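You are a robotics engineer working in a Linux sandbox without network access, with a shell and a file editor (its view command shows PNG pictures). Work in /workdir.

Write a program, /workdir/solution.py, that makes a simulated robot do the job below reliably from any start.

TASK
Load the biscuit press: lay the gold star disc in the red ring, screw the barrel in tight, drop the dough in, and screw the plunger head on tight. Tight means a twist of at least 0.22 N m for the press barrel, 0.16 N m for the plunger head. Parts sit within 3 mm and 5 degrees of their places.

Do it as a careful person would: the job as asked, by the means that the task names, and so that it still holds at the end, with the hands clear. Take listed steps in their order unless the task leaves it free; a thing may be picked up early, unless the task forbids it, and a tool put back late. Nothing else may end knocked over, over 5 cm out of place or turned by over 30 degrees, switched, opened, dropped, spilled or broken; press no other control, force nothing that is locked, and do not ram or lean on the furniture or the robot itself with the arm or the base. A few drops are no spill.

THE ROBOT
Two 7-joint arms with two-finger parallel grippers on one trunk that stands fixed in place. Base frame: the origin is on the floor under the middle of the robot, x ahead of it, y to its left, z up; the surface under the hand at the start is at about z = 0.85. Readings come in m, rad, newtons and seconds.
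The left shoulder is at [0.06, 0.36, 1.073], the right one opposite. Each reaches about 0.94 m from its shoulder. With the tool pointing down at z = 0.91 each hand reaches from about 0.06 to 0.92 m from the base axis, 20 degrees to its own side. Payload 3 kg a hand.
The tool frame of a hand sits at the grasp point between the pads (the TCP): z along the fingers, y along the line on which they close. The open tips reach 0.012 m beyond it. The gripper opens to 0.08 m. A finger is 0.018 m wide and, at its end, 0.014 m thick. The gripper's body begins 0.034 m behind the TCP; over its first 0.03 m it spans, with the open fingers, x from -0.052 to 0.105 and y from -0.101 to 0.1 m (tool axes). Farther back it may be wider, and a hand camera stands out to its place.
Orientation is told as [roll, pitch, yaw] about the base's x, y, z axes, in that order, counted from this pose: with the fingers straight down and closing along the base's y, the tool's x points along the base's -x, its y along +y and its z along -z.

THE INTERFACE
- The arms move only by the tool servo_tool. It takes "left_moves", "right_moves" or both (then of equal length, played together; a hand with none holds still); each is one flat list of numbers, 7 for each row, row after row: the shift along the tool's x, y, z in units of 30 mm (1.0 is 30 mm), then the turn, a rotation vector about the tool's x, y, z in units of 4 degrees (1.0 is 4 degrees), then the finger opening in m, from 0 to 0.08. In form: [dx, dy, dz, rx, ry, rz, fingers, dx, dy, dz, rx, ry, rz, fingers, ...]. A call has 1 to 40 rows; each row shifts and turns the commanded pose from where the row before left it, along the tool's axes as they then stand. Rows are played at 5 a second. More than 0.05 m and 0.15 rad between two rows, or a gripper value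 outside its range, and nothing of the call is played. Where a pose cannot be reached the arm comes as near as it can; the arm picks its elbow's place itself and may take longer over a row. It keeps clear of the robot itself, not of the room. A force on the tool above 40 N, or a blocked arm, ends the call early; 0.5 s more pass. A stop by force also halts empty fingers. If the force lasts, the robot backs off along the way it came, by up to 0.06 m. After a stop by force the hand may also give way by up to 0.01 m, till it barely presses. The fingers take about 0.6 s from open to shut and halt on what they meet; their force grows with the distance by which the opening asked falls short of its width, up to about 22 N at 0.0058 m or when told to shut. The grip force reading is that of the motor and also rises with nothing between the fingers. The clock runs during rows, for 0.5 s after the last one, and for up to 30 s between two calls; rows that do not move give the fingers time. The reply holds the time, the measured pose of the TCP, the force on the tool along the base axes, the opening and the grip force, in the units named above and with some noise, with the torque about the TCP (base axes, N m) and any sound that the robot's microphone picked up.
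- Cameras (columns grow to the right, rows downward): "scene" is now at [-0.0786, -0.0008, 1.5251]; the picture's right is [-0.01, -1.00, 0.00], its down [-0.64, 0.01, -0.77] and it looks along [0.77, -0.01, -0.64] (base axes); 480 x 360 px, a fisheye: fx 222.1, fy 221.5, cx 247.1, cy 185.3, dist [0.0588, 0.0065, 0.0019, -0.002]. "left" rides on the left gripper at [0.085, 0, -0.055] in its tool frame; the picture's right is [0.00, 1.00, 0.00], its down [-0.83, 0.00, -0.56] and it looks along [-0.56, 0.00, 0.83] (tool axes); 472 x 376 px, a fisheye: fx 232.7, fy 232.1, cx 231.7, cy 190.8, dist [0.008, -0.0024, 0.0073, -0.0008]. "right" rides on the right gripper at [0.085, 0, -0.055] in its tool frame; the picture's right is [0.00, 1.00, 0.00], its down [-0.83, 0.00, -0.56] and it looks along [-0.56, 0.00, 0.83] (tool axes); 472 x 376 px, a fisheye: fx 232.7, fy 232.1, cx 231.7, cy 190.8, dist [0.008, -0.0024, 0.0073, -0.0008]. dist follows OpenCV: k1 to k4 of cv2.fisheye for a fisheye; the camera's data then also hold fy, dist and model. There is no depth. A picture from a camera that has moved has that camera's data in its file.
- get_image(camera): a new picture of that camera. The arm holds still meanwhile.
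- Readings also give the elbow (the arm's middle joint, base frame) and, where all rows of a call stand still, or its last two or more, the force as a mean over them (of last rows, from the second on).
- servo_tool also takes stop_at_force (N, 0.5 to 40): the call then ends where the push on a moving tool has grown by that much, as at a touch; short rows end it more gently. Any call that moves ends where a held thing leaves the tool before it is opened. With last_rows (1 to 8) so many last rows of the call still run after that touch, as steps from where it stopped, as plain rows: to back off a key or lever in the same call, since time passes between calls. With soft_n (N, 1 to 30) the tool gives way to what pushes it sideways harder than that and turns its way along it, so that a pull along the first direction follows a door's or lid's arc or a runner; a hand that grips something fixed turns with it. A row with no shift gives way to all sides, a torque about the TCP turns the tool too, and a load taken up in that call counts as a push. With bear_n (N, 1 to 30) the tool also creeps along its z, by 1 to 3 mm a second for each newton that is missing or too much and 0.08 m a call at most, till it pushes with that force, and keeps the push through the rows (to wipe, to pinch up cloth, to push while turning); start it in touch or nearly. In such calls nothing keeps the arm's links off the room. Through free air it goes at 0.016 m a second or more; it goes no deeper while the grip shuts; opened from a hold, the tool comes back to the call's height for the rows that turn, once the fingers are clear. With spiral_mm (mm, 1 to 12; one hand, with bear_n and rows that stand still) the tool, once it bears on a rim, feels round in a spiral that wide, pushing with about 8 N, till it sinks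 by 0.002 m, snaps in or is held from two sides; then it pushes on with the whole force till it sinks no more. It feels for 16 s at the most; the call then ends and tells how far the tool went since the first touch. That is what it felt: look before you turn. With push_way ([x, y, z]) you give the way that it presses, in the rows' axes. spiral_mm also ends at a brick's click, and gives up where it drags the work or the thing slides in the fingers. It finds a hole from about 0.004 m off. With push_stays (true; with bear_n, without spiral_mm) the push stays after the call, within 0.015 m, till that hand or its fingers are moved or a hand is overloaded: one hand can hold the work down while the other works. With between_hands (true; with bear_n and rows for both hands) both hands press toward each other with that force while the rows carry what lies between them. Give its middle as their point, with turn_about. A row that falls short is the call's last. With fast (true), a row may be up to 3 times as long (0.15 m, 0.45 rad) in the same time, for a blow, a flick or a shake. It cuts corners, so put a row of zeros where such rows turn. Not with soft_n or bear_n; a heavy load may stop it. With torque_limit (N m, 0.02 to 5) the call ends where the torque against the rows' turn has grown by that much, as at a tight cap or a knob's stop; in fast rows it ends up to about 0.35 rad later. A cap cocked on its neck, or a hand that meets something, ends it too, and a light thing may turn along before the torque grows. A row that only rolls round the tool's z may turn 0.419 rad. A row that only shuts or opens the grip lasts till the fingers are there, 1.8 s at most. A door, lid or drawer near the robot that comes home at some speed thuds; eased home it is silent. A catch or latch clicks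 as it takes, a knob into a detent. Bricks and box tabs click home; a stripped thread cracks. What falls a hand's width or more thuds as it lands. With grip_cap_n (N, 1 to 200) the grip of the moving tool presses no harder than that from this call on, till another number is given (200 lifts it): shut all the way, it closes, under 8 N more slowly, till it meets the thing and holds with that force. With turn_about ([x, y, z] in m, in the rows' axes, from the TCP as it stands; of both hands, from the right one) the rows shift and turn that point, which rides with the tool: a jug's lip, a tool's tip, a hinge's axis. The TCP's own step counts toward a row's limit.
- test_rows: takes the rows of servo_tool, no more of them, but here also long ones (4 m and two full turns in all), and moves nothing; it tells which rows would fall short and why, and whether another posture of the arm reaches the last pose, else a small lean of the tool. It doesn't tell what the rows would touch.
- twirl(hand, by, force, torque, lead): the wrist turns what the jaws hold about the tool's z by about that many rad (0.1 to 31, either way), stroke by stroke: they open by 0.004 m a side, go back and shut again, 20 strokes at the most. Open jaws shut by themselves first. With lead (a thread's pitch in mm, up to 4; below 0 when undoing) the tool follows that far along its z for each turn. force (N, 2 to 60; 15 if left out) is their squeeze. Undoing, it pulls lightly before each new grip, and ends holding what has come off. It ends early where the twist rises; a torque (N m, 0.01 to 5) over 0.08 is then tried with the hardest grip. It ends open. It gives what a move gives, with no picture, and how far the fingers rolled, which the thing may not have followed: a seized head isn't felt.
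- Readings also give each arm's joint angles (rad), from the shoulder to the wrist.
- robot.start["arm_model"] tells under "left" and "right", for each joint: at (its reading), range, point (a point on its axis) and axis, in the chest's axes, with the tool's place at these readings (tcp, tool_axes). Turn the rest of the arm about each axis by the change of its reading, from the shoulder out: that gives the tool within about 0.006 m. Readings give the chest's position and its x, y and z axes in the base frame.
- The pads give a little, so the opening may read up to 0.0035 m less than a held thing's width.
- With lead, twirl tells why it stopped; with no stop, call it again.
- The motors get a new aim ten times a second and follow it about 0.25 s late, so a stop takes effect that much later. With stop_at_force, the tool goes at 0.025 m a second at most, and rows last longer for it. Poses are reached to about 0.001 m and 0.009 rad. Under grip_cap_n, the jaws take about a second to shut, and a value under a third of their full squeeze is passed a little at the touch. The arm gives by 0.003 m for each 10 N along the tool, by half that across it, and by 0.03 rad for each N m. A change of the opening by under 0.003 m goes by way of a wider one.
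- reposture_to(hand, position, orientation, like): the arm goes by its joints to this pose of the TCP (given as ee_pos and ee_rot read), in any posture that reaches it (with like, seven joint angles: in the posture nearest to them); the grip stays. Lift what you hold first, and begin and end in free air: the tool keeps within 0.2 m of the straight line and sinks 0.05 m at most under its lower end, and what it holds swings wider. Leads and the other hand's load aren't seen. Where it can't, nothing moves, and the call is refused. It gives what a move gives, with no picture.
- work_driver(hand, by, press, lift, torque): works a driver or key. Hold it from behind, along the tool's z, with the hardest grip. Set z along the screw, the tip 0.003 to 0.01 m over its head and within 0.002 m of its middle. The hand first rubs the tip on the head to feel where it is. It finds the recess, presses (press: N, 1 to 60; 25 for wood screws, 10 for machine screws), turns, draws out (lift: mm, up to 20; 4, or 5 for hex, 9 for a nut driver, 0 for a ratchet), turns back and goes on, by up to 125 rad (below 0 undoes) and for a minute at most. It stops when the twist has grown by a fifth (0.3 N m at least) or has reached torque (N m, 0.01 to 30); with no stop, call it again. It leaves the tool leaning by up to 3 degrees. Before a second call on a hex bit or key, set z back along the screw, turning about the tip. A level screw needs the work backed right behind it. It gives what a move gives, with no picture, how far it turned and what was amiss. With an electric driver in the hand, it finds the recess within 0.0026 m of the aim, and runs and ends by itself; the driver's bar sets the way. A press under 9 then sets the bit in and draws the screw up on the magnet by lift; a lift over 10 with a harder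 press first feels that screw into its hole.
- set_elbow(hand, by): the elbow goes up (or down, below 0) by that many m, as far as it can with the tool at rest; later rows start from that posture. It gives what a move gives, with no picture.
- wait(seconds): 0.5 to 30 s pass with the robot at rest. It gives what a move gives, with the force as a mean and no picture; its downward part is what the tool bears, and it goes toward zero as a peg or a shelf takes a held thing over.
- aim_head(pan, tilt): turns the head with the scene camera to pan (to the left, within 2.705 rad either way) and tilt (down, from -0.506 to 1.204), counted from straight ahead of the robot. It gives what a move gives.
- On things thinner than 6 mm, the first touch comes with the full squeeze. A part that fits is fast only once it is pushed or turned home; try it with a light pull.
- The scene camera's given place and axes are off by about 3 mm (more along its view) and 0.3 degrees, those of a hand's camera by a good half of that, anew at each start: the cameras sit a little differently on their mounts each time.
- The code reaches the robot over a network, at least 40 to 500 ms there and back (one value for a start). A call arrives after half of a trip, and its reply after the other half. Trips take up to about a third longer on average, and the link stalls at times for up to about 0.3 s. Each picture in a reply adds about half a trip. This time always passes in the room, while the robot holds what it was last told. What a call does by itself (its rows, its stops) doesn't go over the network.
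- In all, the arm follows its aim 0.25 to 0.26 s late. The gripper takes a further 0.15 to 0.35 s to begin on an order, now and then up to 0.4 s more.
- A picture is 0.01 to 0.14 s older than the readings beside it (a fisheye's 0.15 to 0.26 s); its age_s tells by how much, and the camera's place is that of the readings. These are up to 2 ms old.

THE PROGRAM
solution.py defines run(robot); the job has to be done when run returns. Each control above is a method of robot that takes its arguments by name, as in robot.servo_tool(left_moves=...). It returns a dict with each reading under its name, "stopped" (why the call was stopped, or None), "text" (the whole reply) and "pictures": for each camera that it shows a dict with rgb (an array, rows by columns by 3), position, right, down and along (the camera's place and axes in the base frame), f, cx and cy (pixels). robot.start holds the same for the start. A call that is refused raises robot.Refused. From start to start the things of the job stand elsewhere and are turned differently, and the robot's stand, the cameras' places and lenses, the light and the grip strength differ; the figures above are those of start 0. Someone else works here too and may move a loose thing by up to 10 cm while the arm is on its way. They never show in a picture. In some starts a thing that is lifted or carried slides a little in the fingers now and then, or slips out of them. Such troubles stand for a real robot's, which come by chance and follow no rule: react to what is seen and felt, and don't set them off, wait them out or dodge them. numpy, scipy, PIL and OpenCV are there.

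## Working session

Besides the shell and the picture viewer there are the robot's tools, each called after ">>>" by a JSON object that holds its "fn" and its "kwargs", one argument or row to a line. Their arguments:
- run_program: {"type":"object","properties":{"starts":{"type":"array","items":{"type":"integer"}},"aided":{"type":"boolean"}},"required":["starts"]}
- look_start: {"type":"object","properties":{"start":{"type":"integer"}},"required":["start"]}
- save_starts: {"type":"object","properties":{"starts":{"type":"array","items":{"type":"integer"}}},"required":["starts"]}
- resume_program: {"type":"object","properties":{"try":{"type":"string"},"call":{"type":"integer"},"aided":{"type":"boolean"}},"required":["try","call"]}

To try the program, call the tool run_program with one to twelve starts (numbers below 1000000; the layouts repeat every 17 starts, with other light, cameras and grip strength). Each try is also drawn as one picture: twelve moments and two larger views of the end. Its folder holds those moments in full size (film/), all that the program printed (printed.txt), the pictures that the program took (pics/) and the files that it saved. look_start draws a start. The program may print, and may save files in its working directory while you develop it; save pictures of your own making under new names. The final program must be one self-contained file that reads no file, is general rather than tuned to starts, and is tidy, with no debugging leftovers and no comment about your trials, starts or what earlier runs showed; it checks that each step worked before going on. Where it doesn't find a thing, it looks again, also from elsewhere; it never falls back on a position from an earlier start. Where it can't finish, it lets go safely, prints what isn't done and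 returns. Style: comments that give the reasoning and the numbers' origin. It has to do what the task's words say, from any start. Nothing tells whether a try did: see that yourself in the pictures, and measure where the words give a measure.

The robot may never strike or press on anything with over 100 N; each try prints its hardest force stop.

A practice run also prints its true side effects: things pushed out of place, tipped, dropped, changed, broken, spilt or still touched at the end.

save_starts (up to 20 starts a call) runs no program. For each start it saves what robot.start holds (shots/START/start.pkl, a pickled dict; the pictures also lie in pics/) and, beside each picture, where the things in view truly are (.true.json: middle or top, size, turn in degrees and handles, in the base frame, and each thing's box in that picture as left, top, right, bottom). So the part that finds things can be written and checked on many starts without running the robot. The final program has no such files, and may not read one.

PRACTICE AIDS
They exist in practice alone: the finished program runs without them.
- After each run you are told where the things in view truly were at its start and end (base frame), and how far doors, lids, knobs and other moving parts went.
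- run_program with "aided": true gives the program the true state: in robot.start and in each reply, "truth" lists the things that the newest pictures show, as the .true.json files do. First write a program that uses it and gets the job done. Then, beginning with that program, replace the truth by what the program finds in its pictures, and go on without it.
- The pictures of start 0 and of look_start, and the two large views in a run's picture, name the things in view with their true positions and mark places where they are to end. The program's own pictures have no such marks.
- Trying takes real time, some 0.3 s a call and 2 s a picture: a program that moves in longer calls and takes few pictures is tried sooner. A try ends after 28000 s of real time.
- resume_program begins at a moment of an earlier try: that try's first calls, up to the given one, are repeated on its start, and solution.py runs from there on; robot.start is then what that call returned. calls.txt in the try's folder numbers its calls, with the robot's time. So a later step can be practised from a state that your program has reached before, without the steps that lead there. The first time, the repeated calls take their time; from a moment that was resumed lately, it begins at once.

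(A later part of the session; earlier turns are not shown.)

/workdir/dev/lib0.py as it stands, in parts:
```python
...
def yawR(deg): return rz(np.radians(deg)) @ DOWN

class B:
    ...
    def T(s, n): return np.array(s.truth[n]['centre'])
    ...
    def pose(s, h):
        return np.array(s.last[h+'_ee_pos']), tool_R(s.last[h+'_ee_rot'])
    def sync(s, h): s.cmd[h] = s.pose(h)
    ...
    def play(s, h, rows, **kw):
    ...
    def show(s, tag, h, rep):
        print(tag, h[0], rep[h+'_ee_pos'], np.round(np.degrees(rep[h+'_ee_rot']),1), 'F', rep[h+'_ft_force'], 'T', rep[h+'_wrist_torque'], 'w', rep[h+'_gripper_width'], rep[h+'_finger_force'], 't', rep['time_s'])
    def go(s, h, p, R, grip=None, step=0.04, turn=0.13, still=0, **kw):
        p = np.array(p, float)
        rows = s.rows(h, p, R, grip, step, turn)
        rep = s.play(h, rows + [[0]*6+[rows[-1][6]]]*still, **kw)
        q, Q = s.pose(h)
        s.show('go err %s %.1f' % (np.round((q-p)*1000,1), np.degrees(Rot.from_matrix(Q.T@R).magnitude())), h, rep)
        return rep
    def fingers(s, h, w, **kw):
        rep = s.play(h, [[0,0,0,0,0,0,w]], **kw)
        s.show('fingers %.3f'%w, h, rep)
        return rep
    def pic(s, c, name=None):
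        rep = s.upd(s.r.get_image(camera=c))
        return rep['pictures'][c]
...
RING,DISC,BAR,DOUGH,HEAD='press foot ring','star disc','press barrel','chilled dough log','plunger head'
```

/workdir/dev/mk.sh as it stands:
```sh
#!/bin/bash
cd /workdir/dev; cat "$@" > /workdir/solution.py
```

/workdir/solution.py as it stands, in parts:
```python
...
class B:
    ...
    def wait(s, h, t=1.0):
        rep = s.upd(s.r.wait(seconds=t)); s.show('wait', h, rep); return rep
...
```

View /tmp/m.png

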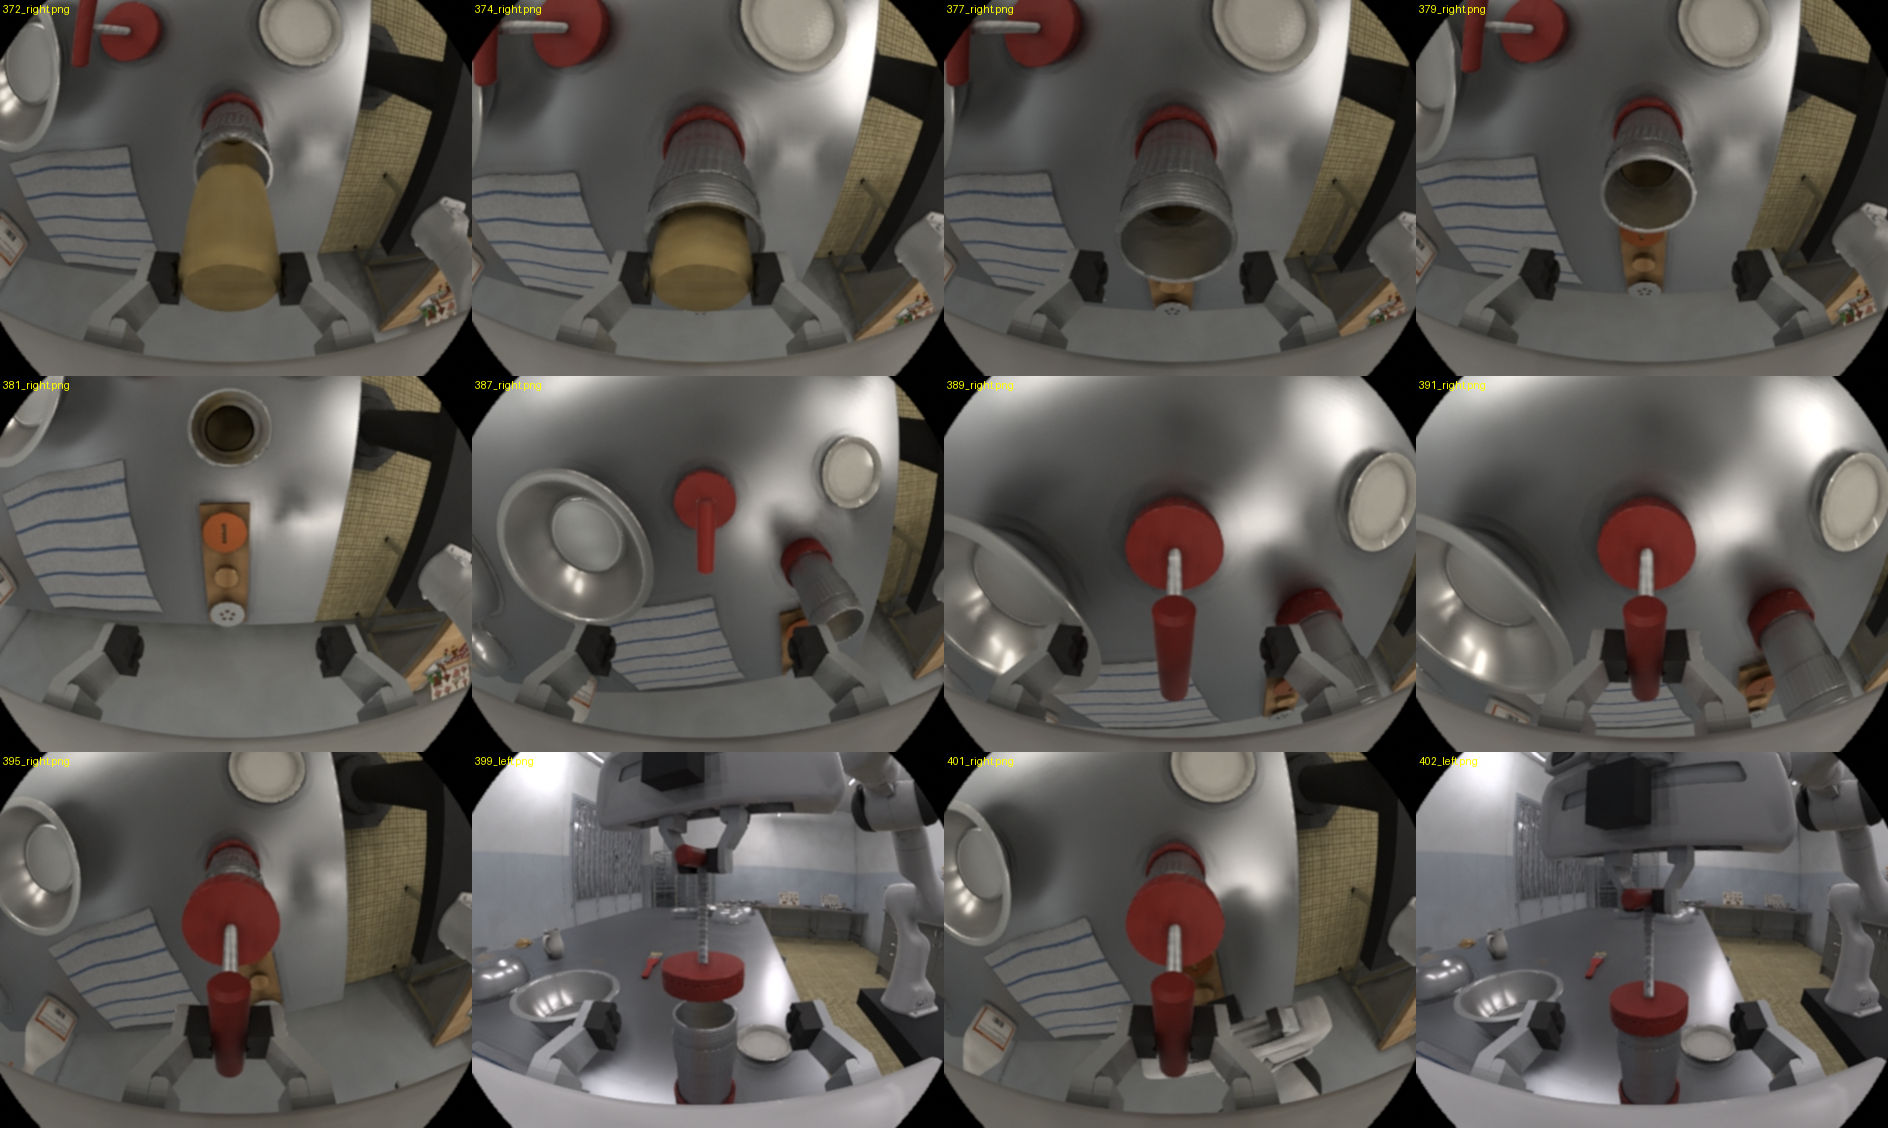

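```bash
cd /workdir/dev; cat > e6.py <<'EOF'
def run(robot):
    b = B(robot); h='right'
    def rel():
        b.pic('scene'); t=b.truth[HEAD]; print('   rel',(t['yaw']-b.truth[BAR]['yaw'])%360,'head',t['centre'],t['yaw'],t['tilt'],t['foot_top_z'],'ring',b.truth[RING]['centre'],b.truth[RING]['yaw'],b.truth[RING]['tilt'],'bar-ring',(b.truth[BAR]['yaw']-b.truth[RING]['yaw'])%360)
    rel()
    for k in range(9):
        F=10 if k<7 else 20
        p0,R0=b.cmd[h]
        rep=b.play(h,[[0,0,0,0,0,0,0]]*2+[[0,0,0,0,0,3.75,0]]*12,bear_n=F); b.show('turn',h,rep); rel()
        p,R=b.pose(h); b.cmd[h]=(p-[0,0,0.00066*F],R)
        b.go(h,p,R); b.fingers(h,0.08)
        b.play(h,[[0,0,0,0,0,-5,0.08]]*9+[[0,0,0,0,0,0,0.08]]*2); b.sync(h); rel()
        c=b.T(HEAD); z=b.truth[HEAD]['foot_top_z'][1]-0.006
        b.go(h,[c[0],c[1],z],yawR(75),still=1)
        b.fingers(h,0.0)
EOF
./mk.sh lib0.py e6.py
```

```text
(no output)
```

>>> {"fn": "resume_program", "kwargs": {
  "try": "012_start0",
  "call": 361,
  "aided": true
}}

```text
start 0: the program ran to its end; ended at 536 s after 73 calls; force stops 11, the hardest at 45 N; side effects: press ring on the floor; press star on the floor; press barrel on the floor; press head on the floor; press dough on the floor; press head was dropped, not set down; picture: runs/013_start0/film.png
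truly, at the start (base frame, m): press foot ring middle [0.621, 0.069, 0.863], turned -72.0 degrees; star disc middle [0.644, 0.274, 0.873], turned -89.0 degrees; chilled dough log middle [0.717, -0.154, 0.885], turned -179.0 degrees; press barrel middle [0.559, -0.193, 0.905], turned -160.0 degrees; plunger head middle [0.746, -0.034, 0.902], turned 75.0 degrees; ribbon disc middle [0.645, 0.202, 0.873], turned -89.0 degrees; disc stand middle [0.644, 0.274, 0.861], turned -89.0 degrees; flower disc middle [0.643, 0.346, 0.873], turned -89.0 degrees; dough dish middle [0.568, -0.035, 0.857], turned -90.0 degrees
truly, at the end (base frame, m): press foot ring middle [0.305, -0.069, 0.033], turned -15.0 degrees; chilled dough log middle [0.296, -0.105, 0.028], turned 165.0 degrees; press barrel middle [0.29, -0.123, 0.032], turned -15.0 degrees; plunger head middle [0.263, -0.223, 0.032], turned 165.0 degrees; dough dish middle [0.599, -0.041, 0.857], turned -13.0 degrees; ribbon disc middle [0.652, 0.233, 0.869], turned -54.0 degrees; disc stand middle [0.644, 0.277, 0.861], turned -89.0 degrees; flower disc middle [0.643, 0.348, 0.873], turned -89.0 degrees; drying cloth middle [0.902, 0.239, 0.851]; tapered steel bowl middle [0.91, -0.03, 0.88], turned -90.0 degrees
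0.8624] [  0.2   0.  -95.8] F [0.2, 0.5, 0.8] T [0.0, 0.0, 0.03] w 0.0119 2.3 t 521.8
   rel 180.0 head [0.263, -0.223, 0.032] 165.0 90 [-0.007, 0.071] ring [0.305, -0.069, 0.033] -15.0 90 bar-ring 0.0
go err [-0.5  0.1 12.3] 0.0 r [0.4859, -0.0857, 0.8747] [  0.2   0.  -95.8] F [0.9, -0.2, -0.4] T [0.02, 0.07, 0.01] w 0.0 0.0 t 522.8
fingers 0.080 r [0.4857, -0.0855, 0.8749] [  0.2   0.  -95.8] F [0.7, 0.8, -0.5] T [0.03, 0.0, -0.01] w 0.0798 0.1 t 524.4
      | right hand out of reach, approached as far as the arm can: row 2 (row 2: joint 7 at its end (1 is at the shoulder); short by 0.0 m and 0.244 rad)
   rel 180.0 head [0.263, -0.223, 0.032] 165.0 90 [-0.007, 0.071] ring [0.305, -0.069, 0.033] -15.0 90 bar-ring 0.0
      | right hand out of reach, approached as far as the arm can: row 1 (row 1: joint 7 at its end (1 is at the shoulder); short by 0.037 m and 0.122 rad)
go err [222.8 137.2 809. ] 145.1 r [0.4858, -0.0858, 0.874] [  0.2   0.1 -70.1] F [0.2, -0.9, 0.0] T [-0.01, 0.0, -0.02] w 0.0798 0.0 t 526.5
fingers 0.000 r [0.4857, -0.0857, 0.874] [  0.2   0.1 -70.1] F [-0.9, -1.1, 0.0] T [-0.02, -0.05, 0.01] w 0.0 17.2 t 527.9
      | stopped in row 5 (right hand): the force on the tool passed its limit at 40 N (the readings are from after the stop); the commanded pose is now the measured one
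turn r [0.4874, -0.0864, 0.8623] [  0.3   0.  -86.5] F [0.8, -0.5, -0.1] T [-0.01, 0.01, -0.01] w 0.0135 0.3 t 529.4
   rel 180.0 head [0.263, -0.223, 0.032] 165.0 90 [-0.007, 0.071] ring [0.305, -0.069, 0.033] -15.0 90 bar-ring 0.0
go err [-0.3  0.7 13.5] 0.2 r [0.4871, -0.0857, 0.8758] [  0.3  -0.1 -86.4] F [0.3, 0.5, -0.4] T [-0.01, -0.01, 0.02] w 0.0 0.0 t 530.4
fingers 0.080 r [0.4872, -0.0856, 0.8757] [  0.3   0.  -86.4] F [-0.8, 0.1, -0.2] T [-0.03, 0.02, -0.01] w 0.08 0.1 t 532.0
      | right hand out of reach, approached as far as the arm can: row 1 (row 1: joint 7 at its end (1 is at the shoulder); short by 0.0 m and 0.07 rad)
   rel 180.0 head [0.263, -0.223, 0.032] 165.0 90 [-0.007, 0.071] ring [0.305, -0.069, 0.033] -15.0 90 bar-ring 0.0
      | right hand out of reach, approached as far as the arm can: row 1 (row 1: joint 7 at its end (1 is at the shoulder); short by 0.037 m and 0.122 rad)
go err [223.2 137.2 809. ] 145.0 r [0.4862, -0.0858, 0.874] [  0.4   0.  -70. ] F [0.3, 0.2, -0.1] T [0.04, -0.02, 0.01] w 0.08 0.0 t 534.2
fingers 0.000 r [0.4862, -0.0857, 0.874] [  0.4   0.  -70. ] F [0.8, -0.7, -0.2] T [0.02, -0.01, 0.01] w 0.0 16.9 t 535.9
```

```bash
cd /workdir; grep -E "^turn|rel|\|" runs/013_start0/printed.txt | cut -c1-200
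```

```text
   rel 329.0 head [0.638, 0.076, 1.025] 75.0 0 [0.972, 1.077] ring [0.638, 0.076, 0.864] -156.0 0 bar-ring 262.0
      | stopped in row 14 (right hand): the force on the tool passed its limit at 45 N (the readings are from after the stop); the commanded pose is now the measured one
turn r [0.6093, 0.1139, 1.0601] [ -3.4   2.9 -87.9] F [-0.4, -0.1, -4.7] T [0.09, -0.02, -0.01] w 0.0073 21.8 t 443.4
   rel 169.0 head [0.609, 0.105, 1.03] -105.0 8 [0.973, 1.087] ring [0.6, 0.086, 0.872] -176.0 8 bar-ring 262.0
   rel 181.0 head [0.618, -0.027, 0.882] -15.0 90 [0.843, 0.921] ring [0.663, 0.126, 0.883] 164.0 90 bar-ring 0.0
turn r [0.6175, -0.0279, 0.898] [   0.3    0.4 -105.5] F [-3.6, -2.9, 9.1] T [-0.01, 0.03, 0.02] w 0.0 16.9 t 456.3
   rel 182.0 head [0.618, -0.027, 0.882] -15.0 91 [0.843, 0.921] ring [0.667, 0.125, 0.883] 162.0 91 bar-ring 1.0
   rel 180.0 head [0.582, -0.023, 0.882] 32.0 90 [0.843, 0.921] ring [0.499, 0.114, 0.883] 32.0 90 bar-ring 180.0
turn r [0.5828, -0.0228, 0.8731] [  -0.2    0.6 -105.4] F [-0.2, -1.0, 8.8] T [0.04, 0.01, 0.0] w 0.0 14.8 t 468.1
   rel 180.0 head [0.558, -0.02, 0.883] 16.0 90 [0.842, 0.924] ring [0.514, 0.134, 0.883] 17.0 90 bar-ring 179.0
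   rel 180.0 head [0.489, -0.072, 0.883] -2.0 90 [0.839, 0.927] ring [0.495, 0.088, 0.883] -2.0 90 bar-ring 180.0
      | heard: thud
      | stopped in row 14 (right hand): the force on the tool passed its limit at 40 N (the readings are from after the stop); the commanded pose is now the measured one
turn r [0.4878, -0.0744, 0.8628] [ -0.1   0.2 -99.2] F [-0.4, -0.3, 0.4] T [-0.01, 0.01, 0.01] w 0.012 2.8 t 480.3
   rel 180.0 head [0.263, -0.223, 0.032] 165.0 90 [-0.007, 0.071] ring [0.305, -0.069, 0.033] -15.0 90 bar-ring 0.0
   rel 180.0 head [0.263, -0.223, 0.032] 165.0 90 [-0.007, 0.071] ring [0.305, -0.069, 0.033] -15.0 90 bar-ring 0.0
      | stopped in row 2 (right hand): the force on the tool passed its limit at 40 N (the readings are from after the stop); the commanded pose is now the measured one
      | stopped in row 13 (right hand): the force on the tool passed its limit at 40 N (the readings are from after the stop); the commanded pose is now the measured one
turn r [0.4891, -0.0783, 0.8629] [  0.    0.  -62.5] F [-0.2, -0.2, 0.7] T [-0.03, 0.02, 0.0] w 0.0108 0.0 t 491.6
   rel 180.0 head [0.263, -0.223, 0.032] 165.0 90 [-0.007, 0.071] ring [0.305, -0.069, 0.033] -15.0 90 bar-ring 0.0
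   rel 180.0 head [0.263, -0.223, 0.032] 165.0 90 [-0.007, 0.071] ring [0.305, -0.069, 0.033] -15.0 90 bar-ring 0.0
      | stopped in row 2 (right hand): the force on the tool passed its limit at 40 N (the readings are from after the stop); the commanded pose is now the measured one
      | stopped in row 6 (right hand): the force on the tool passed its limit at 40 N (the readings are from after the stop); the commanded pose is now the measured one
turn r [0.4886, -0.081, 0.8621] [-0.1  0.  81.9] F [-1.1, -0.8, -0.2] T [0.01, -0.06, -0.02] w 0.0032 0.0 t 501.7
   rel 180.0 head [0.263, -0.223, 0.032] 165.0 90 [-0.007, 0.071] ring [0.305, -0.069, 0.033] -15.0 90 bar-ring 0.0
   rel 180.0 head [0.263, -0.223, 0.032] 165.0 90 [-0.007, 0.071] ring [0.305, -0.069, 0.033] -15.0 90 bar-ring 0.0
      | stopped in row 2 (right hand): the force on the tool passed its limit at 40 N (the readings are from after the stop); the commanded pose is now the measured one
      | stopped in row 1 (right hand): the force on the tool passed its limit at 40 N (the readings are from after the stop); the commanded pose is now the measured one
      | stopped in row 7 (right hand): the force on the tool passed its limit at 40 N (the readings are from after the stop); the commanded pose is now the measured one
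turn r [0.4876, -0.0832, 0.8623] [   0.2    0.1 -145.3] F [-1.5, -0.8, 0.8] T [0.01, 0.0, 0.01] w 0.0003 0.0 t 512.6
   rel 180.0 head [0.263, -0.223, 0.032] 165.0 90 [-0.007, 0.071] ring [0.305, -0.069, 0.033] -15.0 90 bar-ring 0.0
      | right hand out of reach, approached as far as the arm can: row 4 (row 4: joint 7 at its end (1 is at the shoulder); short by 0.0 m and 0.105 rad)
   rel 180.0 head [0.263, -0.223, 0.032] 165.0 90 [-0.007, 0.071] ring [0.305, -0.069, 0.033] -15.0 90 bar-ring 0.0
      | right hand out of reach, approached as far as the arm can: row 1 (row 1: joint 7 at its end (1 is at the shoulder); short by 0.032 m and 0.105 rad)
      | stopped in row 6 (right hand): the force on the tool passed its limit at 40 N (the readings are from after the stop); the commanded pose is now the measured one
turn r [0.4864, -0.0858, 0.8624] [  0.2   0.  -95.8] F [0.2, 0.5, 0.8] T [0.0, 0.0, 0.03] w 0.0119 2.3 t 521.8
   rel 180.0 head [0.263, -0.223, 0.032] 165.0 90 [-0.007, 0.071] ring [0.305, -0.069, 0.033] -15.0 90 bar-ring 0.0
      | right hand out of reach, approached as far as the arm can: row 2 (row 2: joint 7 at its end (1 is at the shoulder); short by 0.0 m and 0.244 rad)
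   rel 180.0 head [0.263, -0.223, 0.032] 165.0 90 [-0.007, 0.071] ring [0.305, -0.069, 0.033] -15.0 90 bar-ring 0.0
      | right hand out of reach, approached as far as the arm can: row 1 (row 1: joint 7 at its end (1 is at the shoulder); short by 0.037 m and 0.122 rad)
      | stopped in row 5 (right hand): the force on the tool passed its limit at 40 N (the readings are from after the stop); the commanded pose is now the measured one
turn r [0.4874, -0.0864, 0.8623] [  0.3   0.  -86.5] F [0.8, -0.5, -0.1] T [-0.01, 0.01, -0.01] w 0.0135 0.3 t 529.4
   rel 180.0 head [0.263, -0.223, 0.032] 165.0 90 [-0.007, 0.071] ring [0.305, -0.069, 0.033] -15.0 90 bar-ring 0.0
      | right hand out of reach, approached as far as the arm can: row 1 (row 1: joint 7 at its end (1 is at the shoulder); short by 0.0 m and 0.07 rad)
   rel 180.0 head [0.263, -0.223, 0.032] 165.0 90 [-0.007, 0.071] ring [0.305, -0.069, 0.033] -15.0 90 bar-ring 0.0
      | right hand out of reach, approached as far as the arm can: row 1 (row 1: joint 7 at its end (1 is at the shoulder); short by 0.037 m and 0.122 rad)
```

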